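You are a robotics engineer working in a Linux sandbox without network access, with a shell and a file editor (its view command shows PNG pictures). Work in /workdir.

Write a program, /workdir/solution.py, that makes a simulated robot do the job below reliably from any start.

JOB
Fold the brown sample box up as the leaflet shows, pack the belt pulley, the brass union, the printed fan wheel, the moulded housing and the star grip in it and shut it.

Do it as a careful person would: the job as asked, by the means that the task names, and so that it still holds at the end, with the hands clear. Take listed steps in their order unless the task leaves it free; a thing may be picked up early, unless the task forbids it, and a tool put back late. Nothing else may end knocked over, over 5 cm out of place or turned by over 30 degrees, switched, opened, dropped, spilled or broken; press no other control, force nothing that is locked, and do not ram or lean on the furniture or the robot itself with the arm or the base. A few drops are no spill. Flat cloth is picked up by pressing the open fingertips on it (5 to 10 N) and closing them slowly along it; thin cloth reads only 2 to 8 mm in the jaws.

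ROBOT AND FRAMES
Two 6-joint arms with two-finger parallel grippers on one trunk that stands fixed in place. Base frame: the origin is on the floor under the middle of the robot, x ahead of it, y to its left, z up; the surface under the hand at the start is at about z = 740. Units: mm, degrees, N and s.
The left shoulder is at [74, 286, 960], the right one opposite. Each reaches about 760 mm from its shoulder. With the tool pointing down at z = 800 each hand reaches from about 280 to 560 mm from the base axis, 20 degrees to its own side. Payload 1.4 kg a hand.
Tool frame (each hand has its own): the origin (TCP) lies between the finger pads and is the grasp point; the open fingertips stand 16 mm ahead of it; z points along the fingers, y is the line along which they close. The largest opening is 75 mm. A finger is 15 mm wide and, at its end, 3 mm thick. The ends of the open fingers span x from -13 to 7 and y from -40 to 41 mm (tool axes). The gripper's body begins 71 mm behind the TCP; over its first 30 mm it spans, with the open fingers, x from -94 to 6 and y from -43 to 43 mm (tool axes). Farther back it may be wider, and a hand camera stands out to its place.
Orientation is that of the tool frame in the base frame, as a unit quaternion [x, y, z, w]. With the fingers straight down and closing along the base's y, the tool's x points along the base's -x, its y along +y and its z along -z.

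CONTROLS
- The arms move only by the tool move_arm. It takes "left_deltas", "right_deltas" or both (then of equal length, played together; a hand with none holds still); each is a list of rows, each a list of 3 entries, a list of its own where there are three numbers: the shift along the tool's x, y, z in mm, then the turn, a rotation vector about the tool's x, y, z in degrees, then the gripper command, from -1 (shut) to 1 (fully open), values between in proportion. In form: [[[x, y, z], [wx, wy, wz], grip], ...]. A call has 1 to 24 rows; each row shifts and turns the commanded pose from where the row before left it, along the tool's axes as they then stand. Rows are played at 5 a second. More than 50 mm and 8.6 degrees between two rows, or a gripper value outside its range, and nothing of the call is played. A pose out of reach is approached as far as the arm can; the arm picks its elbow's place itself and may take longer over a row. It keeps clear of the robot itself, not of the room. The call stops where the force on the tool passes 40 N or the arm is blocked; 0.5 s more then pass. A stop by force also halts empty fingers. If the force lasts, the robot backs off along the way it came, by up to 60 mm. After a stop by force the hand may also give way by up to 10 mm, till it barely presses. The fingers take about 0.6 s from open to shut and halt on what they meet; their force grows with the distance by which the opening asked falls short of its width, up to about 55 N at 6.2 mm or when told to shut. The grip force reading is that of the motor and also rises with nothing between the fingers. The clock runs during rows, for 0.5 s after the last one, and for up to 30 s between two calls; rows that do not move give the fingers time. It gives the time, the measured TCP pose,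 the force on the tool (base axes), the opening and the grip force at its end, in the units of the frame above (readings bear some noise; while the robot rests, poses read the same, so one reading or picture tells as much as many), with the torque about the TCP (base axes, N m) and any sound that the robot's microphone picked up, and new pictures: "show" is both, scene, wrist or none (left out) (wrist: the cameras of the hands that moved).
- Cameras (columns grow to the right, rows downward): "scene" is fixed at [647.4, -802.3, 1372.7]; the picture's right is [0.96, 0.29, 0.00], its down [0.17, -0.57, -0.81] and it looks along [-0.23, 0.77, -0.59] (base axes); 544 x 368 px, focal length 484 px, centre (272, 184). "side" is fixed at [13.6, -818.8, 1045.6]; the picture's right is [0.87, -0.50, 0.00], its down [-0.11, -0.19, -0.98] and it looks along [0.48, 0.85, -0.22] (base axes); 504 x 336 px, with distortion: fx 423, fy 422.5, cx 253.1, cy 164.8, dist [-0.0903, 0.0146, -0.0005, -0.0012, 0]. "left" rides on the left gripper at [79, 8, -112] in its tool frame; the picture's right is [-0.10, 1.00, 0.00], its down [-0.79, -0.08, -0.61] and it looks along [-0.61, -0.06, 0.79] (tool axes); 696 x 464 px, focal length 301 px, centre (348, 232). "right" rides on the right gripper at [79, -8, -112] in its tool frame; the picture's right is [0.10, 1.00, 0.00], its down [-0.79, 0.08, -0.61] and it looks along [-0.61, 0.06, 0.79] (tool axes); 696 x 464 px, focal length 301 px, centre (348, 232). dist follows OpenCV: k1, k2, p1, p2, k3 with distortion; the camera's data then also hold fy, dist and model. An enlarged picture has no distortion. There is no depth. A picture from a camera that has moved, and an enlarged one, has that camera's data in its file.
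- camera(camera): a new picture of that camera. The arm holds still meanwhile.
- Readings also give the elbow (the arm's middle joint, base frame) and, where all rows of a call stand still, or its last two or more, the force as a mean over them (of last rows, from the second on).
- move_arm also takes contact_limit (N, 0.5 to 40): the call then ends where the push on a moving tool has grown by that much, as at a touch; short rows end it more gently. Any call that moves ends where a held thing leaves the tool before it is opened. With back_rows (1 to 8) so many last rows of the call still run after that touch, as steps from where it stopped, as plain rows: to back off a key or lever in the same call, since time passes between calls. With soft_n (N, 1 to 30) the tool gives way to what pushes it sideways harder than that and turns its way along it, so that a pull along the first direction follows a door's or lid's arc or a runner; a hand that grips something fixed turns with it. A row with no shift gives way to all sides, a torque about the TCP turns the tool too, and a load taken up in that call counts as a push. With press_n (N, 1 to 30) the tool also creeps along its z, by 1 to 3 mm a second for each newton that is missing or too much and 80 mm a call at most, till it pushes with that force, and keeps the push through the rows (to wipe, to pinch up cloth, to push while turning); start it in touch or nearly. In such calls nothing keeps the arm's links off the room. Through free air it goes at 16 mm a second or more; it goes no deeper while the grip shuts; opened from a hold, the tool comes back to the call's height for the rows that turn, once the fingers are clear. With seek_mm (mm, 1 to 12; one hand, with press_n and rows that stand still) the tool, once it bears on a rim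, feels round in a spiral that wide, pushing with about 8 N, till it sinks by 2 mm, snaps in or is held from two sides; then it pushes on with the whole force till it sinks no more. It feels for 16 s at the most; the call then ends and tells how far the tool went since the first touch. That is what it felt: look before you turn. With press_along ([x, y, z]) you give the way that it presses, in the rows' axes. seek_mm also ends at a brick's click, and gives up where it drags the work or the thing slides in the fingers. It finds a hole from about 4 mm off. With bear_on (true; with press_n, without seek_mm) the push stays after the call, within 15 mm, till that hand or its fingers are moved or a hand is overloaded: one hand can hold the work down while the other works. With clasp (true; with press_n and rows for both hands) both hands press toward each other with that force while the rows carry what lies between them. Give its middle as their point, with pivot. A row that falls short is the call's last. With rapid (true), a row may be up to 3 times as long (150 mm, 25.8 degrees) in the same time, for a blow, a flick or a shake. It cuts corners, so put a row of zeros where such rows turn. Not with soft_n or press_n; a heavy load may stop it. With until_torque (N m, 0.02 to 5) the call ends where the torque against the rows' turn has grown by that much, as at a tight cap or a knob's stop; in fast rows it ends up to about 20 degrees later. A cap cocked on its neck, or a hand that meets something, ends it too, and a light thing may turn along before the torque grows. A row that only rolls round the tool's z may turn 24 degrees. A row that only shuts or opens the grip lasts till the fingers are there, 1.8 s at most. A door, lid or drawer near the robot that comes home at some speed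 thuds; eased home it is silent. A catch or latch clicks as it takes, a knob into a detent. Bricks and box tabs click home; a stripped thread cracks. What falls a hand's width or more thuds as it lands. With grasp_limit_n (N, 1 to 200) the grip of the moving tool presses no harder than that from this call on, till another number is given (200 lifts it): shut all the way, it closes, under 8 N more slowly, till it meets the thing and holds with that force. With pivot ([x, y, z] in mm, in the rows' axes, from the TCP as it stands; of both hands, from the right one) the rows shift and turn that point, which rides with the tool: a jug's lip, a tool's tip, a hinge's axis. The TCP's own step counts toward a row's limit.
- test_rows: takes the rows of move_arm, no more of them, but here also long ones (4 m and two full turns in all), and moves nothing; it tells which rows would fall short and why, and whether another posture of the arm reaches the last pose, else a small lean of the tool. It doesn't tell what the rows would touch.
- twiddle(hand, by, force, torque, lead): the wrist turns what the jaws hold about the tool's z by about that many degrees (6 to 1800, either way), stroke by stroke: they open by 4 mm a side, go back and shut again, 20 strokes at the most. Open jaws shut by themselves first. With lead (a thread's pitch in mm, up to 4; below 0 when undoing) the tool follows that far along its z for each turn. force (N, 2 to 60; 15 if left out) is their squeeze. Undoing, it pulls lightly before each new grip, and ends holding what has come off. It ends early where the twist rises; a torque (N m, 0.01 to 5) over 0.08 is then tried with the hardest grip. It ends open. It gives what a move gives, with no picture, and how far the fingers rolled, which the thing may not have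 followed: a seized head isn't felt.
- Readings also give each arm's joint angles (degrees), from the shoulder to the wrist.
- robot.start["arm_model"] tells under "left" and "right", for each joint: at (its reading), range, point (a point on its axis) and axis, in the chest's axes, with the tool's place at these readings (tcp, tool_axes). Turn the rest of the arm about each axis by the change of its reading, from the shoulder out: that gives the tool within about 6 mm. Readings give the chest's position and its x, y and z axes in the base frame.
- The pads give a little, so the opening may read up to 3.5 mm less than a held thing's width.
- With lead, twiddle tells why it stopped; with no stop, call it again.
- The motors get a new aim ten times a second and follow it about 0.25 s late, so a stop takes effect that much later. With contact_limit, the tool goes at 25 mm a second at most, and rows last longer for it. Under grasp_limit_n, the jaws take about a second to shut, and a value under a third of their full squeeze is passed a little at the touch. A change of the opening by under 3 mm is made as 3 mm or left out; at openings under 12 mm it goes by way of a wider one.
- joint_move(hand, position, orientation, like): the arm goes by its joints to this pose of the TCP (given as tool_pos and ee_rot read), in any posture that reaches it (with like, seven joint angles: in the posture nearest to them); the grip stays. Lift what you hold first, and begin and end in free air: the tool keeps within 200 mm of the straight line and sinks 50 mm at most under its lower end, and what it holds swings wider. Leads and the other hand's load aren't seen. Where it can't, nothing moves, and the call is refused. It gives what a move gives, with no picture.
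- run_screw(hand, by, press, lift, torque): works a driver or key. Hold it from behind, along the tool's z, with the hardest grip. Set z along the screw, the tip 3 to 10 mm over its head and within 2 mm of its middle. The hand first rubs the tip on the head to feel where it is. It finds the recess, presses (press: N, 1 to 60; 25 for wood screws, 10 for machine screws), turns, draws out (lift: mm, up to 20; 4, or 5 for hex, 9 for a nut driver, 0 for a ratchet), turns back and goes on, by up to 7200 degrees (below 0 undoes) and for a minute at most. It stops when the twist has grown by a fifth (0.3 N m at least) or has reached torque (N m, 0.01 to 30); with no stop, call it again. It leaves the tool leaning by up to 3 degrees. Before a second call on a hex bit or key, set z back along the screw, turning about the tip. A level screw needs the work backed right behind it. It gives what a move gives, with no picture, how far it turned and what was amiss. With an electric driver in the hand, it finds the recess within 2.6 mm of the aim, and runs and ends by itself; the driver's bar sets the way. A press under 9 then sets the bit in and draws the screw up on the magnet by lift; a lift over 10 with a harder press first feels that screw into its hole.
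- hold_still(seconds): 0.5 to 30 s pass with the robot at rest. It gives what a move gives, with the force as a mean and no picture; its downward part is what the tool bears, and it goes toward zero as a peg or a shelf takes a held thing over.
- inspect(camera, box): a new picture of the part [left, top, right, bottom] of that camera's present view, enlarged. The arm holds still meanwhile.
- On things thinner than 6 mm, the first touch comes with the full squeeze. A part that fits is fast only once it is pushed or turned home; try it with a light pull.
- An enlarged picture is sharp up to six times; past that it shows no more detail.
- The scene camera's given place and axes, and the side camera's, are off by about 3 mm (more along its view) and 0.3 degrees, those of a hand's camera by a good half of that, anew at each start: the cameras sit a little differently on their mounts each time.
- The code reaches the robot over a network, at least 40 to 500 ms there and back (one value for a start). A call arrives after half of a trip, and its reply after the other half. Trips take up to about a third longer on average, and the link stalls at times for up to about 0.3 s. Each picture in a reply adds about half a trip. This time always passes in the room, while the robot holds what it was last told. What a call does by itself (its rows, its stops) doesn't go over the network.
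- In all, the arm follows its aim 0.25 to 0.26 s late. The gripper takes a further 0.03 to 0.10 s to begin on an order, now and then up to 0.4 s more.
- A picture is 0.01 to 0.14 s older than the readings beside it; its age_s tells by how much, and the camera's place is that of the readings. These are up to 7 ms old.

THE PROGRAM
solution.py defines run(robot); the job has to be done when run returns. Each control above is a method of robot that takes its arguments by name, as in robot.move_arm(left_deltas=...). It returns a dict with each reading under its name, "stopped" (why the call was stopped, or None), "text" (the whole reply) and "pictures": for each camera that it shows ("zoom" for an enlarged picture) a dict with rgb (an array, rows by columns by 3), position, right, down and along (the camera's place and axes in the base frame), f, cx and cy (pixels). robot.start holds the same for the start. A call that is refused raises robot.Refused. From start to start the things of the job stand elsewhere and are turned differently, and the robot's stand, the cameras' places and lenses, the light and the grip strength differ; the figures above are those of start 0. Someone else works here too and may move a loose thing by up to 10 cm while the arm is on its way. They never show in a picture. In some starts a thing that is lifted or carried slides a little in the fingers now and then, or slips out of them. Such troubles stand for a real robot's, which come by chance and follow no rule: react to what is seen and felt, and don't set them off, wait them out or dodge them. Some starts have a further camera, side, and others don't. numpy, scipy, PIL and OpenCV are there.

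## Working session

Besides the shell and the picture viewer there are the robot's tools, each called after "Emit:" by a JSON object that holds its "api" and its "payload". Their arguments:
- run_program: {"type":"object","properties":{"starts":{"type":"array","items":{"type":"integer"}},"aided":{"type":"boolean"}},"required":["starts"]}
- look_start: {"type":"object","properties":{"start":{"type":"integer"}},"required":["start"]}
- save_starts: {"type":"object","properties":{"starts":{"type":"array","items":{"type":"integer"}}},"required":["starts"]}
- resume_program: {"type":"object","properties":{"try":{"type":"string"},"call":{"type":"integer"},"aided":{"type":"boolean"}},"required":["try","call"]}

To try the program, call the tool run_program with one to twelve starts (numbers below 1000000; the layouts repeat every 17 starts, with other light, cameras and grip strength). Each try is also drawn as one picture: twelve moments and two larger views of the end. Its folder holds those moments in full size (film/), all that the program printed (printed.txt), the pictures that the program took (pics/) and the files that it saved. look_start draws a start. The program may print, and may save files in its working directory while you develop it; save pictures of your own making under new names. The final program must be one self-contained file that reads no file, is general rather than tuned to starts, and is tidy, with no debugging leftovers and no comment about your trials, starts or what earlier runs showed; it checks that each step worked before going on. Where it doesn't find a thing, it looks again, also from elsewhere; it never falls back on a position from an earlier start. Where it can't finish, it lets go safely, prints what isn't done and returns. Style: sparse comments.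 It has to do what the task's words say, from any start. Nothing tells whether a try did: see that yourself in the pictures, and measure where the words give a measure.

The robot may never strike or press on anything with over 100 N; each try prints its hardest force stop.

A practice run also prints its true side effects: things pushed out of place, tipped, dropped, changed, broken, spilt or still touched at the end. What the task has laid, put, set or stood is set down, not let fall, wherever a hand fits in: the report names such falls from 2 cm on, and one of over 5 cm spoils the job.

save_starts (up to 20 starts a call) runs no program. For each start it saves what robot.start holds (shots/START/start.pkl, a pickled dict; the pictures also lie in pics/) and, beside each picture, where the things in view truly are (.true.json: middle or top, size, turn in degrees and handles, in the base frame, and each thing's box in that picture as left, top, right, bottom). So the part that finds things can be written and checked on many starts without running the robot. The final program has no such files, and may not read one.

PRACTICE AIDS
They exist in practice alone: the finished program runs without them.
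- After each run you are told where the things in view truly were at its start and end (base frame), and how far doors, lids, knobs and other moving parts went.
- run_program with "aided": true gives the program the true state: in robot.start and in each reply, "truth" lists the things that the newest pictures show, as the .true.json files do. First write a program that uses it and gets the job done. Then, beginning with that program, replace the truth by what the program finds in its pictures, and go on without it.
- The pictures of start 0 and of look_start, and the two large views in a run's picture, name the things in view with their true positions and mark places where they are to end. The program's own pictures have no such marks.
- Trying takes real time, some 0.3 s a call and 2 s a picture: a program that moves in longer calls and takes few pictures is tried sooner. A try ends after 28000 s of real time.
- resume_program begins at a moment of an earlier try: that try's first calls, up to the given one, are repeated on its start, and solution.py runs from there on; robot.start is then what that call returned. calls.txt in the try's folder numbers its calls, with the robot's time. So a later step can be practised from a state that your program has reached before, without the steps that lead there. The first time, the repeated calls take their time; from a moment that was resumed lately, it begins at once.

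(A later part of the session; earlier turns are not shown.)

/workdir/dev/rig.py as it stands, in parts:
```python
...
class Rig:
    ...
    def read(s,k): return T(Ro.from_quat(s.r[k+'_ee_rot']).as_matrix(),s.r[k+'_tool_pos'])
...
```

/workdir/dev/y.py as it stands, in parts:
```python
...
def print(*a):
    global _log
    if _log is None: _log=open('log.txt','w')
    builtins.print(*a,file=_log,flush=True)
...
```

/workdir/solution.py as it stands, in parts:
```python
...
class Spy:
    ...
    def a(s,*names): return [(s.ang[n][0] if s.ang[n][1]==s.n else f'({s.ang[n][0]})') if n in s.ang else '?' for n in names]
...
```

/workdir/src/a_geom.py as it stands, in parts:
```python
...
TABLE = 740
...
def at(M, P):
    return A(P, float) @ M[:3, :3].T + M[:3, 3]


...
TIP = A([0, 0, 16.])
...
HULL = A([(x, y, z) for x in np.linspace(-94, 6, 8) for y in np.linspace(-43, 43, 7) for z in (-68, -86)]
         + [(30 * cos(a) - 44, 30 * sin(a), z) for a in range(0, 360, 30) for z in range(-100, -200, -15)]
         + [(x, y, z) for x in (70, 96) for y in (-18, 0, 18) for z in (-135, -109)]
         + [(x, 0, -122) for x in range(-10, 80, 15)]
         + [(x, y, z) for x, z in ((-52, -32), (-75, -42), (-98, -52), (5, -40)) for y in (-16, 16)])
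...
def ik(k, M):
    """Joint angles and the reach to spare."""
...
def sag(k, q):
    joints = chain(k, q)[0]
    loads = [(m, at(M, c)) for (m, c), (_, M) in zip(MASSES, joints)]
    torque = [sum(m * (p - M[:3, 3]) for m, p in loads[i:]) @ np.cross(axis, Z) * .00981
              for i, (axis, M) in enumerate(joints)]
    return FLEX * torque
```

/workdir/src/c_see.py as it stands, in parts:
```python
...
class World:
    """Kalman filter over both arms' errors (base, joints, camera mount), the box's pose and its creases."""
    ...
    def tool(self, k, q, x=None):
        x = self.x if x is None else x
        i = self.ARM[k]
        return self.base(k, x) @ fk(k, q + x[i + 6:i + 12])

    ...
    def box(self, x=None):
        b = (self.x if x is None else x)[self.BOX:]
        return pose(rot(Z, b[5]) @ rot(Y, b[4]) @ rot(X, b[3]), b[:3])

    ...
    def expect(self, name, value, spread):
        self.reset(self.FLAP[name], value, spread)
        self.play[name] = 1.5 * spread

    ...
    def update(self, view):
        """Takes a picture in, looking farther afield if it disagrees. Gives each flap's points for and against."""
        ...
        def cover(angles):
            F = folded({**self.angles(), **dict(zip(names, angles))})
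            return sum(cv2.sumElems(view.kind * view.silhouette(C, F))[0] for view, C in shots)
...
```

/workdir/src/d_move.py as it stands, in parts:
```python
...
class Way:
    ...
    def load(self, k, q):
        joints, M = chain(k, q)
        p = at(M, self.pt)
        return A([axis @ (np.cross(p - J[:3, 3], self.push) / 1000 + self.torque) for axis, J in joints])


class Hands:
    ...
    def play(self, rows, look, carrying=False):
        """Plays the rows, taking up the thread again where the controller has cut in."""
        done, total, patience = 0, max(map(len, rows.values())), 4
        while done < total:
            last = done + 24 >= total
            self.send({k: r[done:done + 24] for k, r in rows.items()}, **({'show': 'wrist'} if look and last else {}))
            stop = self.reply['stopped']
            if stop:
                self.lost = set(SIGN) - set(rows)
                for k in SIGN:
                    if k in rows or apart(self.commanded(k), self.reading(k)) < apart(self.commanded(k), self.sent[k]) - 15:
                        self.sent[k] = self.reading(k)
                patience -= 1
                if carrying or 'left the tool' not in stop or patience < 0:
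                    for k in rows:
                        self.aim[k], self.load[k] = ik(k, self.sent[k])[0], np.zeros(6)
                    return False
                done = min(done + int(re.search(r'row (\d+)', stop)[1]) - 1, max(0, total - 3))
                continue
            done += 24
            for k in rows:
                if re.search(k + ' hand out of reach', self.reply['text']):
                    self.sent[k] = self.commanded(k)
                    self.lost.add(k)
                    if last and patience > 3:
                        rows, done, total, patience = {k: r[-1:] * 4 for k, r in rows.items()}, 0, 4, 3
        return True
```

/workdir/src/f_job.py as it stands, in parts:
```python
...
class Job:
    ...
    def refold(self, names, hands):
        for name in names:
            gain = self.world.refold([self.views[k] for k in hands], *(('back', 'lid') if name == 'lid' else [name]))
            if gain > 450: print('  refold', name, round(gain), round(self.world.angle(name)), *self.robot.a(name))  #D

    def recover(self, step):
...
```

```bash
cd /workdir && cat > tmp/q1.py <<'EOF'
import glob,pickle,numpy as np
src=''.join(open(f).read() for f in sorted(glob.glob('/workdir/src/[a-y]*.py')))
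src=''.join(l for l in src.splitlines(True) if not l.rstrip().endswith('#D'))
exec(src)
np.set_printoptions(precision=1,suppress=True,linewidth=200)
d='/workdir/runs/090_start3402/'
M={k:pickle.loads(v) for k,v in pickle.load(open(d+'marks.pkl','rb')).items()}
print({k:v['n'] for k,v in M.items()})
V=pickle.load(open(d+'views.pkl','rb'))
for k,st in M.items():
    if k.startswith('fail') and st['n']==279:
        h=st['hands'];print(h['sent']['right'],ik('right',h['sent']['right']),h['width'])
for v in V:
    if 276<=v['n']<=300 and v['k']=='right': print(v['n'],v['tool'][:3,3],v['q'],at(v['tool'],TIP))
EOF
python3 tmp/q1.py; grep -n "def room" -A12 src/a_geom.py; grep -n "HULL" src/a_geom.py; grep -n "def clearance" -A10 src/*.py
```

```text
{'calibrate': 0, 'clear': 6, 'straighten': 41, 'left side': 59, 'right side': 78, 'left ears': 93, 'right ears': 107, 'front': 121, 'back ears': 149, 'back': 166, 'tuck': 173, 'wings': 180, 'fail0': 209, 'pack': 254, 'fail1': 279, 'shut': 323, 'end': 347}
[[  -0.2    1.    -0.   246.9]
 [   1.     0.2    0.  -274.3]
 [   0.     0.    -1.   756.6]
 [   0.     0.     0.     1. ]] (array([ -6.8,  13. , 152.5,  15. ,  87.9,  71.1]), np.float64(334.028490227945)) {'left': np.float64(75.0), 'right': np.float64(57.079710530388155)}
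277 [ 294.3 -290.5  911. ] [  0.5   3.7 117.3  59.9  82.6 -18.3] [ 294.2 -288.4  895.1]
278 [ 248.6 -276.9  820.9] [ -8.2  -4.2 149.1  35.6  87.6  79.9] [ 248.7 -276.3  804.9]
286 [ 344.3 -231.6  915.2] [ 10.9  14.4 103.7  61.   83.5  -7.7] [ 344.4 -229.7  899.3]
287 [ 294.6 -232.2  915.7] [ 12.5   4.7 115.1  59.9  83.6  -5.4] [ 294.5 -230.4  899.8]
292 [ 371.  -108.   855.2] [26.7 29.8 96.6 48.5 77.5 -5. ] [ 370.9 -104.2  839.7]
293 [ 435.2 -107.3  857. ] [23.2 42.6 75.1 58.  77.4 -8.8] [ 435.1 -103.5  841.5]
294 [ 295.  -293.7  915.9] [  0.4   3.  116.6  60.7  83.6 -17.9] [ 295.  -291.9  900. ]
296 [ 294.9 -293.8  915.8] [  0.4   3.1 116.6  60.7  83.7 -17.9] [ 294.9 -292.1  899.9]
297 [ 250.1 -280.3  827.3] [ -7.6  -4.3 146.8  38.1  89.1  75.3] [ 250.1 -280.1  811.3]
173:def room(k, M):
174-    """How far a pose lies inside the arm's limits, roughly in degrees."""
175-    q, spare = ik(k, M)
176-    return min(spare / 2, 88 - abs(q[3]), q[4] - 2, 178 - q[4], 118 - abs(q[5]))
177-
178-
179-def gap(left, right):
180-    """The distance between the two grippers and wrists."""
181-    points = []
182-    for k, M in zip(SIGN, (left, right)):
183-        wrist = chain(k, ik(k, M)[0])[0][3][1]
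184-        points.append(np.vstack([at(M, HULL), at(wrist, [[-65, 0, 75], [-5, 0, 30], [0, 0, -3]])]))
185-    radius = np.r_[np.full(len(HULL), 4), 38, 48, 52]
123:HULL = A([(x, y, z) for x in np.linspace(-94, 6, 8) for y in np.linspace(-43, 43, 7) for z in (-68, -86)]
184:        points.append(np.vstack([at(M, HULL), at(wrist, [[-65, 0, 75], [-5, 0, 30], [0, 0, -3]])]))
185:    radius = np.r_[np.full(len(HULL), 4), 38, 48, 52]
src/a_geom.py:116:def clearance(M, width, points):
src/a_geom.py-117-    """How far the points keep from the fingers and from the space between them."""
src/a_geom.py-118-    x, y, z = at(inv(M), points).T
src/a_geom.py-119-    back, front, thick = finger_section(z)
src/a_geom.py-120-    return np.max([x - front, back - x, abs(y) - width / 2 - thick, 10 * (z - 16)], 0).min()
src/a_geom.py-121-
src/a_geom.py-122-
src/a_geom.py-123-HULL = A([(x, y, z) for x in np.linspace(-94, 6, 8) for y in np.linspace(-43, 43, 7) for z in (-68, -86)]
src/a_geom.py-124-         + [(30 * cos(a) - 44, 30 * sin(a), z) for a in range(0, 360, 30) for z in range(-100, -200, -15)]
src/a_geom.py-125-         + [(x, y, z) for x in (70, 96) for y in (-18, 0, 18) for z in (-135, -109)]
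src/a_geom.py-126-         + [(x, 0, -122) for x in range(-10, 80, 15)]
```

```bash
cd /workdir && cat src/a_geom.py; cat >> tmp/q1.py <<'EOF'
st=M['fail1'];w=World(TABLE);vars(w).update(st['world'])
q=ik('right',st['hands']['sent']['right'])[0]
T=w.tool('right',q+sag('right',q));print('true',T[:3,3],at(T,TIP),T[:3,2],'table',w.box()[2,3])
print(at(T,HULL)[:,0].min())
import pprint
s=pickle.load(open(glob.glob('/workdir/shots/*/start.pkl')[0],'rb'))
print([j['range'] for j in s['arm_model']['right']['joints']] if 'joints' in s['arm_model']['right'] else s['arm_model']['right'])
EOF
python3 tmp/q1.py | tail -4
```

```text
"""Folds the mailer box, packs the five parts and shuts the lid."""
import itertools
import re
from collections import namedtuple
from contextlib import suppress
from functools import partial

import cv2
import numpy as np
from scipy.spatial.distance import cdist
from scipy.spatial.transform import Rotation

A = np.array
SIGN = {'left': 1, 'right': -1}
OTHER = {'left': 'right', 'right': 'left'}
X, Y, Z = np.eye(3)
TABLE = 740


class Failed(Exception):
    pass


class Slipped(Failed):
    pass


def check(condition, trouble):
    if not condition:
        raise Failed(trouble)


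def pose(R=None, p=(0, 0, 0)):
    M = np.eye(4)
    if R is not None:
        M[:3, :3] = R
    M[:3, 3] = p
    return M


def unit(v):
    return A(v, float) / np.linalg.norm(v)


def rot(axis, deg):
    x, y, z = unit(axis)
    K = A([[0, -z, y], [z, 0, -x], [-y, x, 0]])
    return np.eye(3) + sin(deg) * K + (1 - cos(deg)) * K @ K


def sin(deg):
    return np.sin(np.radians(deg))


def cos(deg):
    return np.cos(np.radians(deg))


def inv(M):
    return pose(M[:3, :3].T, -M[:3, :3].T @ M[:3, 3])


def at(M, P):
    return A(P, float) @ M[:3, :3].T + M[:3, 3]


def turn_of(M):
    return Rotation.from_matrix(M[:3, :3]).as_rotvec(degrees=True)


def twist(d):
    return pose(Rotation.from_rotvec(d[3:6], degrees=True).as_matrix(), d[:3])


def about(axis, deg, p):
    R = rot(axis, deg)
    return pose(R, p - R @ A(p, float))


def blend(M0, M1, t, pt):
    R = M0[:3, :3] @ Rotation.from_rotvec(turn_of(inv(M0) @ M1) * t, degrees=True).as_matrix()
    return pose(R, at(M0, pt) * (1 - t) + at(M1, pt) * t - R @ pt)


def apart(M0, M1):
    return np.linalg.norm(M1[:3, 3] - M0[:3, 3])


def lean(azimuth, dip):
    return A([cos(azimuth) * cos(dip), sin(azimuth) * cos(dip), -sin(dip)])


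TIP = A([0, 0, 16.])


def hand(p, z, x, pt=TIP):
    """Tool pose with its point pt at p, the fingers along z and the camera toward x."""
    z = unit(z)
    x = unit(x - z * np.dot(x, z))
    R = np.stack([x, np.cross(z, x), z], 1)
    return pose(R, p - R @ A(pt, float))


def finger_section(z):
    """Where a finger begins and ends along x, and its thickness."""
    return (np.interp(-z, [-16, -13, 12, 32, 52], v) for v in ([-4, -9, -33, -52, -98], [3, 5, 5, 5, 5], [2, 2.5, 6, 14, 22]))


def finger_points(width=0):
    """Points on the long edges of both fingers."""
    z = np.arange(16, -56, -1.)
    back, front, thick = finger_section(z)
    return np.vstack([np.c_[x, s * (width / 2 + y), z] for x in (back, front) for y in (0 * z, thick) for s in (1, -1)])


def clearance(M, width, points):
    """How far the points keep from the fingers and from the space between them."""
    x, y, z = at(inv(M), points).T
    back, front, thick = finger_section(z)
    return np.max([x - front, back - x, abs(y) - width / 2 - thick, 10 * (z - 16)], 0).min()


HULL = A([(x, y, z) for x in np.linspace(-94, 6, 8) for y in np.linspace(-43, 43, 7) for z in (-68, -86)]
         + [(30 * cos(a) - 44, 30 * sin(a), z) for a in range(0, 360, 30) for z in range(-100, -200, -15)]
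         + [(x, y, z) for x in (70, 96) for y in (-18, 0, 18) for z in (-135, -109)]
         + [(x, 0, -122) for x in range(-10, 80, 15)]
         + [(x, y, z) for x, z in ((-52, -32), (-75, -42), (-98, -52), (5, -40)) for y in (-16, 16)])


# ---------------------------------------------------------------- arm

STIFF = np.radians([80, 80, 80, 10, 10, 10])
LIMITS = A([[-145, -86, 19, -87.5, 2.5, -117.5], [170, 116, 173, 87.5, 177.5, 117.5]])
FRICTION = A([.1, .35, .22, .22, .26, .2])
FLEX = A([0, .034, .067, .45, .7, 0])
MASSES = [(0, [0, 0, 0]), (1.4, [0, 0, 132]), (1, [-50, 0, 125]), (.45, [0, 0, 50]), (.4, [0, 0, 20]), (.75, [3, 0, 70])]


def chain(k, q):
    s = SIGN[k]
    axes = [-s * Z, Y, Y, Y, -s * X, -s * Z]
    steps = [(60, 300 * s, 960), (20, 0, 0), (0, 0, 264), (-60, 0, 245), (0, 0, 74), (0, 0, 0)]
    M, joints = np.eye(4), []
    for axis, step, a in zip(axes, steps, q - A([0, 0, 0, 0, 90, 0])):
        M = M @ pose(rot(axis, a), step)
        joints.append((M[:3, :3] @ axis, M))
    return joints, M @ pose(None, (44, 0, 166.3))


def fk(k, q):
    return chain(k, q)[1]


def ik(k, M):
    """Joint angles and the reach to spare."""
    s = SIGN[k]
    z, x = M[:3, 2], M[:3, 0]
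    W = at(M, [-44, 0, -166.3]) - [60, 300 * s, 960]
    az = np.arctan2(W[1], W[0])
    r = A([np.cos(az), np.sin(az), 0])
    pitch = np.arctan2(z @ r, z[2]) % (2 * np.pi)
    side = np.arcsin(np.clip(z @ np.cross(Z, r), -1, 1))
    a, b = np.hypot(W[0], W[1]) - 20 - 74 * np.sin(pitch), W[2] - 74 * np.cos(pitch)
    d = np.hypot(a, b)
    e = np.arccos(np.clip((d * d - 264 ** 2 - 252.2 ** 2) / (2 * 264 * 252.2), -1, 1))
    q2 = np.arctan2(a, b) - np.arctan2(252.2 * np.sin(e), 264 + 252.2 * np.cos(e))
    x0 = r * np.cos(pitch) - Z * np.sin(pitch)
    roll = np.arctan2(np.cross(x0, x) @ z, x0 @ x)
    q = np.degrees([-s * az, q2, e, pitch - q2 - e, s * side, -s * roll])
    return q + [0, 0, 13.76, -13.76, 90, 0], 516.2 - d


def room(k, M):
    """How far a pose lies inside the arm's limits, roughly in degrees."""
    q, spare = ik(k, M)
    return min(spare / 2, 88 - abs(q[3]), q[4] - 2, 178 - q[4], 118 - abs(q[5]))


def gap(left, right):
    """The distance between the two grippers and wrists."""
    points = []
    for k, M in zip(SIGN, (left, right)):
        wrist = chain(k, ik(k, M)[0])[0][3][1]
        points.append(np.vstack([at(M, HULL), at(wrist, [[-65, 0, 75], [-5, 0, 30], [0, 0, -3]])]))
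    radius = np.r_[np.full(len(HULL), 4), 38, 48, 52]
    return (cdist(*points) - radius - radius[:, None]).min()


def sag(k, q):
    joints = chain(k, q)[0]
    loads = [(m, at(M, c)) for (m, c), (_, M) in zip(MASSES, joints)]
    torque = [sum(m * (p - M[:3, 3]) for m, p in loads[i:]) @ np.cross(axis, Z) * .00981
              for i, (axis, M) in enumerate(joints)]
    return FLEX * torque
297 [ 250.1 -280.3  827.3] [ -7.6  -4.3 146.8  38.1  89.1  75.3] [ 250.1 -280.1  811.3]
true [ 245.9 -274.6  756.4] [ 245.8 -274.2  740.4] [-0.  0. -1.] table 740.0987812069017
202.84319293468866
{'at': [29.88, 13.85, 0.0, 94.99, 70.84, 89.67, 29.77], 'range': [[-148.0, 173.0], [-88.0, 118.0], [0.0, 0.0], [2.0, 175.0], [-88.0, 88.0], [2.0, 178.0], [-118.0, 118.0]], 'point': [[60.0, -300.0, -40.9], [77.3, -290.0, 0.0], [77.3, -290.0, 0.0], [132.1, -258.5, 256.3], [350.0, -133.3, 234.0], [384.6, -113.5, 160.2], [350.4, -132.9, 124.7]], 'axis': [[0.0, 0.0, 1.0], [-0.4983, 0.867, 0.0], [0.0, 0.0, 0.0], [-0.4983, 0.867, 0.0], [-0.4983, 0.867, 0.0], [-0.867, -0.4982, -0.0055], [0.0019, 0.0078, -1.0]], 'slides': [False, False, False, False, False, False, False], 'tcp': [306.6, -131.9, -6.4], 'tool_axes': [[-1.0, -0.002, -0.0019], [-0.002, 1.0, 0.0078], [0.0019, 0.0078, -1.0]]}
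```

```bash
cd /workdir && cut -c1-330 runs/090_start3402/log.txt | grep -E "STOP|SHORT|FAILED|slipped|^#|LIMIT"; grep -c . runs/090_start3402/calls.txt; grep joint_move runs/090_start3402/calls.txt | tr '\n' ' '; cat >> tmp/q1.py <<'EOF'
for v in V:
    if v['k']=='right' and abs(v['tool'][0,3]-295)<4: print(v['n'],v['tool'][:3,3])
for n in ('pack','fail1'): print(n,M[n]['hands']['lost'])
EOF
python3 tmp/q1.py | tail -14
```

```text
# calibrate 0 0
# clear 6 15
STOP 23 stopped in row 4 (left hand): the held thing left the tool; the commanded pose is now the measured one
23 slipped | 99 276 28 | F -1 -0 0 w 0 | dB 4 -4 0 0 |
# straighten 41 102
# left side 59 140
# right side 78 196
# left ears 93 242
# right ears 107 289
# front 121 337
# back ears 149 420
# back 166 468
# tuck 173 492
# wings 180 516
FAILED 209 the card has sprung back ['check']
STOP 250 stopped in row 3 (right hand): the held thing left the tool; the commanded pose is now the measured one
# pack 254 675
STOP 279 stopped in row 9 (right hand): the force on the tool passed its limit at 40 N (the readings are from after the stop); the commanded pose is now the me
FAILED 279 the arm was stopped ['pack', 'fetch', 'pick', 'go']
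# shut 323 876
347
43 103.8 s joint_move 212 587.2 s joint_move 214 588.8 s joint_move 282 753.9 s joint_move 284 755.8 s joint_move 7 [ 295.6 -231.3  915.9]
39 [ 297.4 -232.2  917.3]
41 [ 295.3 -291.2  915.1]
122 [297.8 -21.4 817. ]
217 [ 295.3 -231.6  915.5]
255 [ 296.7 -290.2  911.6]
277 [ 294.3 -290.5  911. ]
287 [ 294.6 -232.2  915.7]
294 [ 295.  -293.7  915.9]
296 [ 294.9 -293.8  915.8]
305 [ 296.8 -289.   915.2]
314 [ 296.  -291.5  916.5]
pack set()
fail1 {'left'}
```

```bash
cd /workdir && sed -i 's/self.lost = set(SIGN) - set(rows)/self.lost = set(SIGN)/' src/d_move.py && grep -n "self.lost\|hands.lost" src/*.py && cat src/b_model.py src/c_see.py
```

```text
src/d_move.py:38:        self.clicks, self.limit, self.lost = 0, 200, set()
src/d_move.py:109:            self.lost.discard(k)
src/d_move.py:131:                self.lost = set(SIGN)
src/d_move.py:146:                    self.lost.add(k)
src/f_job.py:107:        for k in self.hands.lost & set(plan):
src/f_job.py:182:        self.hands.lost = set(SIGN)


# ---------------------------------------------------------------- box
# Box frame: x from the front wall to the lid, y to the left, origin under the middle of the floor.

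def mirrored(half):
    return half + [(u, -v) for u, v in half[::-1]]


def panels():
    """name: (parent, outline when flat); the outline's closing edge is the crease."""
    P = {'floor': (None, mirrored([(-69, 91.3), (69, 91.3)])),
         'front': ('floor', mirrored([(-69, 92.7), (-114.5, 92.7)])),
         'top': ('front', mirrored([(-114.5, 88.8), (-121.3, 88.8)])),
         'inner': ('top', mirrored([(-121.3, 89.1), (-163.9, 85.7), (-163.9, 67.5), (-166.9, 65.5),
                                    (-166.9, 34), (-163.9, 32)])),
         'back': ('floor', mirrored([(69, 92.4), (114.5, 92.4)])),
         'lid': ('back', mirrored([(114.5, 87.5), (242, 87.5)])),
         'tuck': ('lid', mirrored([(242, 82.9), (280.4, 71.4)]))}
    half = {'side': ('floor', [(-66.3, 91.3), (-66.3, 136.9), (66.3, 136.9), (66.3, 91.3)]),
            'front ear': ('side', [(-66.3, 94.4), (-124.3, 94.4), (-124.3, 124.9), (-104, 134.9), (-66.3, 134.9)]),
            'back ear': ('side', [(66.3, 94.4), (119.3, 94.4), (119.3, 124.8), (100, 134.9), (66.3, 134.9)]),
            'wing': ('lid', [(121.3, 86), (123, 94.5), (127.5, 101.5), (135, 108.7), (147, 116.8), (162, 124.4),
                             (223, 124.4), (237.3, 86)])}
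    for k, s in SIGN.items():
        for name, (parent, points) in half.items():
            P[f'{k} {name}'] = (f'{k} side' if parent == 'side' else parent, [(u, s * v) for u, v in points])
    return {n: (parent, A([(u, v, HALF_CARD) for u, v in points])) for n, (parent, points) in P.items()}


HALF_CARD = 1.4
PANELS = panels()
FLAPS = list(PANELS)[1:]
CREASES = {}
for _name in FLAPS:
    _rim = PANELS[_name][1]
    _axis = unit(_rim[-1] - _rim[0])
    CREASES[_name] = (_axis * np.sign(np.cross(_axis, _rim.mean(0) - _rim[0])[2]), _rim[0])


def folded(angles):
    """Each panel's move away from its flat place."""
    F = {'floor': np.eye(4)}
    for n in FLAPS:
        F[n] = F[PANELS[n][0]] @ about(CREASES[n][0], angles[n], CREASES[n][1])
    return F


def flap_frame(name, angles):
    """Origin in the middle of the crease, x toward the free edge, z the way it folds."""
    axis, rim = CREASES[name][0], PANELS[name][1]
    return folded(angles)[name] @ pose(np.stack([np.cross(Z, axis), -axis, Z], 1), (rim[0] + rim[-1]) / 2)


def rim_points():
    rows = []
    for i, name in enumerate(FLAPS):
        rim = PANELS[name][1]
        spin = np.sign(np.cross(rim, np.roll(rim, -1, 0))[:, 2].sum())
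        for j, (a, b) in enumerate(zip(rim, np.roll(rim, -1, 0))):
            crease = j == len(rim) - 1
            shared = any(PANELS[c][0] == name and abs(np.cross(CREASES[c][0], [a, b] - CREASES[c][1])).max() < 2
                         for c in FLAPS)
            length = np.linalg.norm(b - a)
            if length > 8 and not shared:
                d = (b - a) / length
                rows += [(a + d * t, d, spin * np.cross(d, Z), i, crease)
                         for t in np.linspace(2.5, length - 2.5, max(2, int(length / 4)))]
    return [A(column) for column in zip(*rows)]


RIM, RIM_ALONG, RIM_OUT, RIM_FLAP, RIM_CREASE = rim_points()


# ---------------------------------------------------------------- seeing

def tints(pic, blur=.6):
    """The picture with its colour cast taken out, and where it shows card (1) or the green table (-1)."""
    rgb = cv2.GaussianBlur(pic['rgb'].astype(np.float32), (0, 0), blur)
    green = rgb[..., 1] - rgb[..., ::2].mean(2) > .11 * (rgb.mean(2) + 10)
    if green.sum() > 3000:
        gain = A([136, 180, 165]) / np.median(rgb[green], 0)
        rgb *= gain / gain.mean()
    r, g, b = (rgb / (rgb.mean(2, keepdims=True) + 10)).transpose(2, 0, 1)
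    card, table = (r - g > .06) & (r - b > .22), (r - g < -.1) & (2 * g - r - b > .15) & (rgb[..., 1] > 42)
    return rgb, np.ascontiguousarray(card - table.astype(np.float32))


def project(pic, P):
    return P[..., :2] / np.maximum(P[..., 2:], 5) * pic['f'] + [pic['cx'] - .5, pic['cy'] - .5]


def sample(image, m):
    m = m.astype(np.float32)
    return cv2.remap(image, m[..., 0], m[..., 1], cv2.INTER_LINEAR, borderValue=np.nan)


def fingertip(pic, guess):
    """The pixel where a finger's outline has narrowed to 8 px."""
    u, v = np.round(guess).astype(int)
    patch = pic['rgb'][v - 16:v + 16, u - 20:u + 21].mean(2)
    lo, hi = np.percentile(patch, [4, 70])
    dark = cv2.resize(patch, None, fx=4, fy=4) < (lo + hi) / 2
    width = dark.sum(1) / 4
    i = np.argmax(width >= 8)
    if hi < 2 * lo + 20 or width[:8].any() or not 0 < i < 110:
        return None
    rows = np.arange(i - 4, i + 5)
    column = np.nonzero(dark[rows])[1].mean()
    row = np.polyval(np.polyfit(width[rows], rows, 1), 8)
    return A([u - 20, v - 16]) + (A([column, row]) - 1.5) / 4


def agrees(votes):
    return votes[0].sum() > 15 + 3 * votes[1].sum()


class View:
    """One hand camera picture with the joint angles at which it was taken."""

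    def __init__(self, k, pic, tool, q, width):
        self.k, self.pic, self.q = k, pic, q
        self.mount = inv(tool) @ hand(pic['position'], pic['along'], pic['right'], (0, 0, 0))
        self.rgb, self.kind = tints(pic)
        self.red = self.rgb[..., 0] - self.rgb[..., 1]
        self.fingers, points = np.zeros(self.kind.shape, np.uint8), finger_points(width + .1)
        for s in (1, -1):
            outline = project(pic, at(inv(self.mount), points[(points[:, 1] * s > 0) & (points[:, 2] < 8)]))
            cv2.fillConvexPoly(self.fingers, cv2.convexHull(np.round(outline).astype(np.int32)), 1)
        self.kind[self.fingers > 0] = 0

    def silhouette(self, C, F):
        mask = np.zeros(self.kind.shape, np.uint8)
        for name, (_, rim) in PANELS.items():
            P = at(C @ F[name], rim)
            if P[:, 2].max() > 20:
                m = project(self.pic, P)
                cv2.fillPoly(mask, [np.round(np.clip(m, -2e4, 2e4) * 8).astype(np.int32)], 1, shift=3)
        return mask


class World:
    """Kalman filter over both arms' errors (base, joints, camera mount), the box's pose and its creases."""
    ARM = {'left': 0, 'right': 18}
    BOX = 36
    FLAP = {name: 42 + i for i, name in enumerate(FLAPS)}

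    def __init__(self, table):
        arm = [8, 5, 1.5, .2, .4, .01, .8, .5, .6, 2.5, 2.5, 2.5, 1.2, 1.2, 3, .15, .15, .15]
        self.x = np.zeros(42 + len(FLAPS))
        for k, i in self.ARM.items():
            self.x[i:i + 9] = [-2, 0, -.4, .17 * SIGN[k], -.95, 0, 0, .5, -.25]
        self.x[self.BOX + 2] = table
        self.P = np.diag(A(arm * 2 + [30, 30, .3, .01, .01, 10] + [.05] * len(FLAPS)) ** 2)
        self.last = {}
        self.play = dict.fromkeys(FLAPS, 0)

    def base(self, k, x):
        origin = pose(None, (60, 300 * SIGN[k], 960))
        return origin @ twist(x[self.ARM[k]:]) @ inv(origin)

    def tool(self, k, q, x=None):
        x = self.x if x is None else x
        i = self.ARM[k]
        return self.base(k, x) @ fk(k, q + x[i + 6:i + 12])

    def joints(self, k, M):
        i = self.ARM[k]
        q = ik(k, inv(self.base(k, self.x)) @ M)[0] - self.x[i + 6:i + 12]
        return q - sag(k, q)

    def camera(self, view, x=None):
        x = self.x if x is None else x
        return self.tool(view.k, view.q, x) @ view.mount @ twist(x[self.ARM[view.k] + 12:])

    def box(self, x=None):
        b = (self.x if x is None else x)[self.BOX:]
        return pose(rot(Z, b[5]) @ rot(Y, b[4]) @ rot(X, b[3]), b[:3])

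    def angles(self, x=None):
        return dict(zip(FLAPS, (self.x if x is None else x)[42:]))

    def angle(self, name):
        return self.x[self.FLAP[name]]

    def rim(self):
        """Points on the flaps' edges, in the base frame."""
        F = folded(self.angles())
        return np.vstack([at(self.box() @ F[name], RIM[RIM_FLAP == i]) for i, name in enumerate(FLAPS)])

    def reset(self, i, value, spread):
        self.x[i] = value
        self.P[i], self.P[:, i] = 0, 0
        self.P[i, i] = spread ** 2

    def expect(self, name, value, spread):
        self.reset(self.FLAP[name], value, spread)
        self.play[name] = 1.5 * spread

    def place(self, B):
        self.x[self.BOX:self.BOX + 2] = B[:2, 3]
        self.x[self.BOX + 5] = np.degrees(np.arctan2(B[1, 0], B[0, 0]))

    def loosen(self, mm, deg):
        for j, spread in ((0, mm), (1, mm), (5, deg)):
            self.P[self.BOX + j, self.BOX + j] += spread ** 2

    def fit_mount(self, view):
        s, i = SIGN[view.k], self.ARM[view.k] + 12
        for mark in ([5, -38.9 * s, 14], [5.05, 39.4 * s, 14]):
            def pixel(d):
                return project(view.pic, at(inv(view.mount @ twist(d)), mark))
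            d = self.x[i:i + 6]
            seen = fingertip(view.pic, pixel(d))
            if seen is not None:
                H = np.zeros((2, len(self.x)))
                H[:, i:i + 6] = A([pixel(d + e * .01) - pixel(d) for e in np.eye(6)]).T / .01
                S, miss = H @ self.P @ H.T + np.eye(2) * .3, seen - pixel(d)
                if miss @ np.linalg.solve(S, miss) < 14:
                    K = self.P @ H.T @ np.linalg.inv(S)
                    self.x, self.P = self.x + K @ miss, self.P - K @ H @ self.P

    def outline(self, view, x):
        """Points on the box's outline: pixels, outward normals, and how they move with x and with camera play."""
        def seen_from(y):
            return inv(self.camera(view, y)) @ self.box(y)
        C, F = seen_from(x), folded(self.angles(x))
        M = A([C @ F[n] for n in FLAPS])[RIM_FLAP]
        R = M[:, :3, :3]
        P, along, out = (np.einsum('nij,nj->ni', R, v) for v in (RIM, RIM_ALONG, RIM_OUT))
        P += M[:, :3, 3]
        across = np.cross(P, along)
        across /= np.linalg.norm(across, axis=1)[:, None]
        across *= np.sign((across * out).sum(1))[:, None]
        rise = abs((across * R[:, :, 2]).sum(1))
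        P += across * (HALF_CARD * np.where(RIM_CREASE, 1, rise * np.where((P * out).sum(1) < 0, .2, 1)))[:, None]
        m = project(view.pic, P)
        normal = across[:, :2] / np.linalg.norm(across[:, :2], axis=1)[:, None]
        mask = view.silhouette(C, F).astype(np.float32)
        px = view.pic['f'] / np.maximum(P[:, 2], 5)
        beyond = sample(mask, m[:, None] + normal[:, None] * (A([2, 4])[None] + .6 * px[:, None])[..., None])
        keep = (P[:, 2] > 25) & (beyond.sum(1) == 0)
        P, m, normal, px, flap = P[keep], m[keep], normal[keep], px[keep], RIM_FLAP[keep]
        grad = np.c_[normal, -(normal * P[:, :2]).sum(1) / P[:, 2]] * px[:, None]
        play = np.c_[grad, np.radians(np.cross(P, grad))]
        J = np.zeros((len(P), len(x)))
        for j in [*range(self.ARM[view.k], self.ARM[view.k] + 18), *range(self.BOX, self.BOX + 6)]:
            D = seen_from(x + np.eye(len(x))[j] * .01) @ inv(C)
            J[:, j] = play @ np.r_[D[:3, 3], turn_of(D)] / .01
        for i, name in enumerate(FLAPS):
            rows = flap == i
            while name != 'floor':
                axis, point = (C @ F[name])[:3, :3] @ CREASES[name][0], at(C @ F[name], CREASES[name][1])
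                J[rows, self.FLAP[name]] = play[rows] @ np.r_[np.radians(np.cross(point, axis)), axis]
                name = PANELS[name][0]
        return m, normal, px, np.c_[J, play], flap

    @staticmethod
    def edges(view, m, normal, reach):
        """How far along each normal the picture turns from card to table."""
        ts = np.arange(-reach.max() - 3, reach.max() + 3.1, .5)
        S = m[:, None] + normal[:, None] * ts[None, :, None]
        kind, red = sample(view.kind, S), sample(view.red, S)
        fall = np.nan_to_num(red[:, 4:-8] - red[:, 8:-4])
        far = abs(ts[6:-6]) / reach[:, None]
        score = np.where((kind[:, :-12] > .4) & (kind[:, 12:] < -.4) & (far <= 1), fall * (1 - .3 * far), 0)
        k = score.argmax(1)
        window = red[np.arange(len(k))[:, None], k[:, None] + np.arange(13)]
        share = np.clip((window - window[:, -1:]) / (window[:, :1] - window[:, -1:] + 1e-6), 0, 1)
        return np.nan_to_num(ts[k] + .5 * (share.sum(1) - .5)), score.max(1) > 4

    def fit(self, view, spread, start):
        """Fits the outline. Gives the state, its covariance, and for each flap the points for and against."""
        n = len(self.x)
        prior = np.zeros((n + 6, n + 6))
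        prior[:n, :n], prior[n:, n:] = spread, np.diag(A([.3, .3, .3, .05, .05, .05]) ** 2)
        know, d, P = np.linalg.inv(prior), np.r_[start, np.zeros(6)], prior
        for shrink in (1, .6, .35, .2, .1, .05, 0, 0):
            m, normal, px, J, flap = self.outline(view, self.x + d[:n])
            if len(m) < 10:
                return self.x, self.P, np.zeros((2, len(FLAPS)), int)
            m += normal * (J[:, n:] @ d[n:])[:, None]
            reach = np.clip(3 * np.sqrt((J @ (shrink ** 2 * prior + (shrink < 1) * P) * J).sum(1)), 3, 45)
            off, found = self.edges(view, m, normal, reach)
            noise, step = .4 + (.45 * px) ** 2, np.zeros(n + 6)
            for soft in (reach / 2, reach / 4, reach / 6):
                miss = off - J @ step
                w = found / noise / (1 + (miss / np.maximum(soft, .5 + .15 * px)) ** 2) ** 2
                P = np.linalg.inv(know + J.T @ (J * w[:, None]))
                step = P @ (J.T @ (w * off) - know @ d)
            d += step
        good = found & (abs(off - J @ step) < .8 + .4 * px)
        inside, outside = (sample(view.kind, (m + normal * (J @ step + s * (1.5 + px))[:, None])[None])[0] for s in (-1, 1))
        bad = (inside < -.6) | (outside > .6)
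        votes = A([np.bincount(flap[rows], minlength=len(FLAPS)) for rows in (good, bad & ~good)])
        return self.x + d[:n], (P + P.T)[:n, :n] / 2, votes

    def update(self, view):
        """Takes a picture in, looking farther afield if it disagrees. Gives each flap's points for and against."""
        i, n = self.ARM[view.k] + 6, len(self.x)
        moved = np.minimum(abs(view.q - self.last.get(view.k, view.q)), 60)
        self.P[range(i, i + 6), range(i, i + 6)] += A([.03, .03, .03, .08, .08, .08]) ** 2 * moved / 30
        self.last[view.k] = view.q
        loose = np.zeros(n)
        loose[self.BOX:] = [8, 8, 0, 0, 0, 3] + [self.play[name] for name in FLAPS]
        chance, best = np.random.default_rng(0), None
        for attempt in range(7):
            spread = self.P + np.diag(loose ** 2) * min(attempt, 2) ** 2 / 2
            x, P, votes = self.fit(view, spread, chance.normal(0, 1.2 * loose) * (attempt > 2))
            score = votes[0].sum() - votes[1].sum() - 6 * (attempt > 0)
            if best is None or score > best[0]:
                best = score, x, P, votes
            if best[3][1].sum() < 3 + .05 * best[3][0].sum():
                break
        _, x, P, votes = best
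        if agrees(votes):
            self.x, self.P = x, P
        return votes

    def refold(self, views, *names):
        """Searches these creases' angles anew, and takes them if the card is covered much better. Gives the gain."""
        shots = [(view, inv(self.camera(view)) @ self.box()) for view in views]

        def cover(angles):
            F = folded({**self.angles(), **dict(zip(names, angles))})
            return sum(cv2.sumElems(view.kind * view.silhouette(C, F))[0] for view, C in shots)
        best = max(itertools.product(range(0, 109, 6), repeat=len(names)), key=cover)
        gain = cover(best) - cover(())
        if gain > 900:
            for name, angle in zip(names, best):
                self.expect(name, angle, 4)
        return gain


def camera_pose(pic):
    return hand(pic['position'], pic['along'], pic['right'], (0, 0, 0))


def search_box(shots, angles, guess, mm, deg):
    """The box's pose near the guess that best covers the card in the (picture, camera pose) pairs."""
    F, P = folded(angles), []
    for name, (_, rim) in PANELS.items():
        grid = np.mgrid[-170:290:17, -136:140:17].reshape(2, -1).T.astype(float)
        inside = [p for p in grid if cv2.pointPolygonTest(rim[:, :2].astype(np.float32), tuple(p), False) > 0]
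        P += [at(F[name], [*p, HALF_CARD]) for p in inside]
    maps = [(tints(pic, .8)[1], pic, inv(C)) for pic, C in shots]
    for count in (13, 4, 4):
        shifts = np.stack(np.meshgrid(*[np.linspace(-mm, mm, 2 * count + 1)] * 2, [0]), -1).reshape(-1, 1, 3)
        best = -np.inf, guess
        for turn in np.linspace(-deg, deg, count + 1 + count % 2):
            B = guess @ pose(rot(Z, turn))
            Q = at(B, P) + shifts
            score = sum(np.nan_to_num(sample(kind, project(pic, at(C, Q)))).mean(1) for kind, pic, C in maps)
            best = max(best, (score.max(), pose(None, shifts[score.argmax(), 0]) @ B), key=lambda pair: pair[0])
        guess, mm, deg = best[1], 1.5 * mm / count, 2.5 * deg / count
    return guess


def footprint(pic, C, pixels, heights):
    """The outline that a thing showing these pixels can have at both heights."""
    rays = np.c_[(pixels + .5 - [pic['cx'], pic['cy']]) / pic['f'], np.ones(len(pixels))] @ C[:3, :3].T
    if rays[:, 2].max() > -.3:
        return None
    cuts = [cv2.convexHull((C[:2, 3] + rays[:, :2] * (z - C[2, 3]) / rays[:, 2:]).astype(np.float32)) for z in heights]
    area, shared = cv2.intersectConvexConvex(*cuts)
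    return shared[:, 0] if area > 250 else None


def blobs(view, C, level, mask):
    """The patches of the mask that are seen whole: their pixels, their footprint and its length."""
    mask = cv2.morphologyEx(mask.astype(np.uint8), cv2.MORPH_CLOSE, np.ones((3, 3), np.uint8))
    mask = cv2.morphologyEx(mask, cv2.MORPH_OPEN, cv2.getStructuringElement(cv2.MORPH_ELLIPSE, (7, 7)))
    count, labels, boxes, _ = cv2.connectedComponentsWithStats(mask)
    for i in np.flatnonzero(boxes[1:, 4] > 200) + 1:
        patch = labels == i
        if not (patch[[0, -1]].any() or patch[:, [0, -1]].any() or view.fingers[patch].any()):
            part = footprint(view.pic, C, np.argwhere(patch)[:, ::-1], (level + 2, level + 16))
            if part is not None and min(cv2.minAreaRect(part)[1]) > 14:
                yield patch, part, cdist(part, part).max()


def find_parts(view, C, level, box, on_card):
    """Outlines, in the base frame, of the small things on the table and, if asked, on the card."""
    rgb, kind = tints(view.pic, .8)
    r, g, b = rgb.transpose(2, 0, 1)
    box = cv2.dilate(box, np.ones((9, 9))) > 0
    card = box & (kind > 0)
    yellow = g - b - (np.median((g - b)[card] / (r - b)[card]) if card.sum() > 500 else .53) * (r - b)
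    warm, blue = r - b > .24 * (r + 5), b - r > .3 * (b + 5)
    other = (kind > -1) & ~(box & warm & (abs(yellow) < 9))
    found, huddled = list(blobs(view, C, level, other)), other & box & on_card
    for patch, _, length in found:
        huddled |= patch & (54 < length < 130)
    for colour in (warm & (yellow > 0), warm & (yellow < 0), blue, ~warm & ~blue):
        found += blobs(view, C, level, huddled & colour)
    parts = []
    for patch, part, length in found:
        if length < 54 and (on_card or box[patch].mean() < .6) and is_new(part, parts):
            parts.append(part)
    return parts


def middle(part):
    return A(cv2.minAreaRect(part)[0])


def is_new(part, parts):
    return all(np.linalg.norm(middle(part) - middle(other)) > 22 for other in parts)
```

```bash
cd /workdir && dev/final && (python3 -m pyflakes solution.py 2>&1 | head) ; python3 - <<'EOF'
import ast,re
s=open('/workdir/solution.py').read();t=ast.parse(s)
for f in ast.walk(t):
    if isinstance(f,ast.FunctionDef):
        if len(re.findall(r'\b'+f.name+r'\b',s))<2: print('unused def',f.name)
        st={n.id for n in ast.walk(f) if isinstance(n,ast.Name) and isinstance(n.ctx,ast.Store)}
        ld={n.id for n in ast.walk(f) if isinstance(n,ast.Name) and isinstance(n.ctx,ast.Load)}
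        args={a.arg for a in f.args.args}
        u=(st|args)-ld-{'_','self'}
        if u: print(f.name,u)
print([ (i+1,len(l)) for i,l in enumerate(s.splitlines()) if len(l)>140])
print([l for l in s.splitlines() if '#' in l])
EOF
grep -n "OFF\|rep(\|TRACE\|print(" solution.py
```

```text
1657 lines
python3.13: No module named pyflakes
blobs {'count'}
refold {'gain'}
[(1050, 142), (1056, 144), (1075, 144), (1166, 168), (1203, 146), (1213, 152), (1309, 142), (1320, 142)]
['# ---------------------------------------------------------------- arm', '# ---------------------------------------------------------------- box', '# Box frame: x from the front wall to the lid, y to the left, origin under the middle of the floor.', '# ---------------------------------------------------------------- seeing', '# ---------------------------------------------------------------- moving', '# ---------------------------------------------------------------- the job', '# u: where along the box to look at the result; least: the angles that the creases must keep', '        if R[2, 0] > .1:  # leaning back, the hand would not fit into the tray', '            if pad()[0] < u - 12:  # the tuck has run against the front wall']
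553:def footprint(pic, C, pixels, heights):
571:            part = footprint(view.pic, C, np.argwhere(patch)[:, ::-1], (level + 2, level + 16))
1655:        print(f'Gave up: {trouble}. Not done: {", ".join(step.name for step in steps)}.')
1657:        print('The box is folded, packed and shut.')
```

```bash
cd /workdir && python3 - <<'EOF'
import re
def sub(f,a,b):
    s=open(f).read();assert s.count(a)==1,(f,a,s.count(a));open(f,'w').write(s.replace(a,b))
J,C='src/f_job.py','src/c_see.py'
sub(J,"""            gain = self.world.refold([self.views[k] for k in hands], *(('back', 'lid') if name == 'lid' else [name]))
            if gain > 450: print('  refold', name, round(gain), round(self.world.angle(name)), *self.robot.a(name))  #D
""","""            self.world.refold([self.views[k] for k in hands], *(('back', 'lid') if name == 'lid' else [name]))
""")
sub(C,"""        gain = cover(best) - cover(())
        if gain > 900:
            for name, angle in zip(names, best):
                self.expect(name, angle, 4)
        return gain
""","""        if cover(best) - cover(()) > 900:
            for name, angle in zip(names, best):
                self.expect(name, angle, 4)
""")
sub(C," if the card is covered much better. Gives the gain."," if the card is covered much better.")
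sub(C,"count, labels, boxes, _ = cv2","_, labels, boxes, _ = cv2")
EOF
dev/final; awk 'length>132 {print NR": "$0}' solution.py
```

```text
1655 lines
1013:                                   unit(at(goal, p) - at(B, p) + 1e-6) * drag - Z * press, speed=10, **more) for k, p in spots.items()}
1048:             self.go({k: [edge(0, press=press, speed=5)] + [edge(a, press=press, speed=v) for a, v in ((2, 5), (12, 14), (24, 14), (36, 14))]})
1054:         self.go({k: [edge(22, press=4, speed=12), edge(13, press=4, down=1.3, speed=12), edge(12, speed=8), edge(12, 12, speed=8)], o: hold[2]})
1073:         self.go({o: hold[1:], k: [tip_at(inward(k, 55), [0, s * 144, 10], speed=10), tip_at(inward(k, 55), [0, s * 144, 2], push=-Z, speed=6)]})
1129:         self.go({k: [grip(a, speed=15) for a in np.linspace(top, rest, 4)[1:]] + [grip(rest, 24), grip(rest, 24), grip(rest, 24, 50)]})
1164:             return tip_at(R, A([-69.5 - clear - 95 * cos(a), np.interp(a, [30, 70], [20, 45]), 95 * sin(a) - 9]), width, A([cos(15), 0, sin(15)]) * force / sin(a + 15),
1171:         hold = [side(lean_out, 30, 60), side(lean_out, 30, speed=12), side(lean_out), side(lean_out), side(lean_out, push=[-1, 0, -12])]
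1178:         self.go({k: [hook(60, speed=15), hook(40, speed=15), hook(40, 0, 5).shifted(Z * 25), edge(40, 0, 8).shifted(Z * 25)]}, rest=1)
1201:             press = [tip_at(inward(o, 50), spot + [u, 0, up], 0, -Z * f, speed=v) for up, f, v in ((14, 0, 20), (0, 0, 6), (0, 8, 6), (0, 21, 6))]
1211:         self.go({o: [press[1], press[0], press[0].shifted([0, -40, 30])], k: [wall.but(width=36, push=np.zeros(3)).shifted(Z * z) for z in (0, 0, 60)]})
1297:             F = about(Y, -tilt, [-70, 0, 0]) @ flap_frame(f'{k} wing', {**self.world.angles(), 'back': back, 'lid': lid, f'{k} wing': 0})
1307:         self.go({k: [behind(75, 8, speed=15), behind(42, 2, speed=15), away, away.shifted([0, 60 * s, 10]), away.shifted([-70, 65 * s, 60])]})
1318:             return Way(hand(at(F, [r, 0, lift]) + Y * 55 * SIGN[k], -F[:3, 0] * cos(47) - Y * sin(47) * SIGN[k], -Y * SIGN[k]), width, **more)
1614:                 *[Step(f'fold the {k} ears in', partial(self.fold_ears, k), 0, {f'{k} front ear': 40, f'{k} back ear': 50}) for k in SIGN],
```

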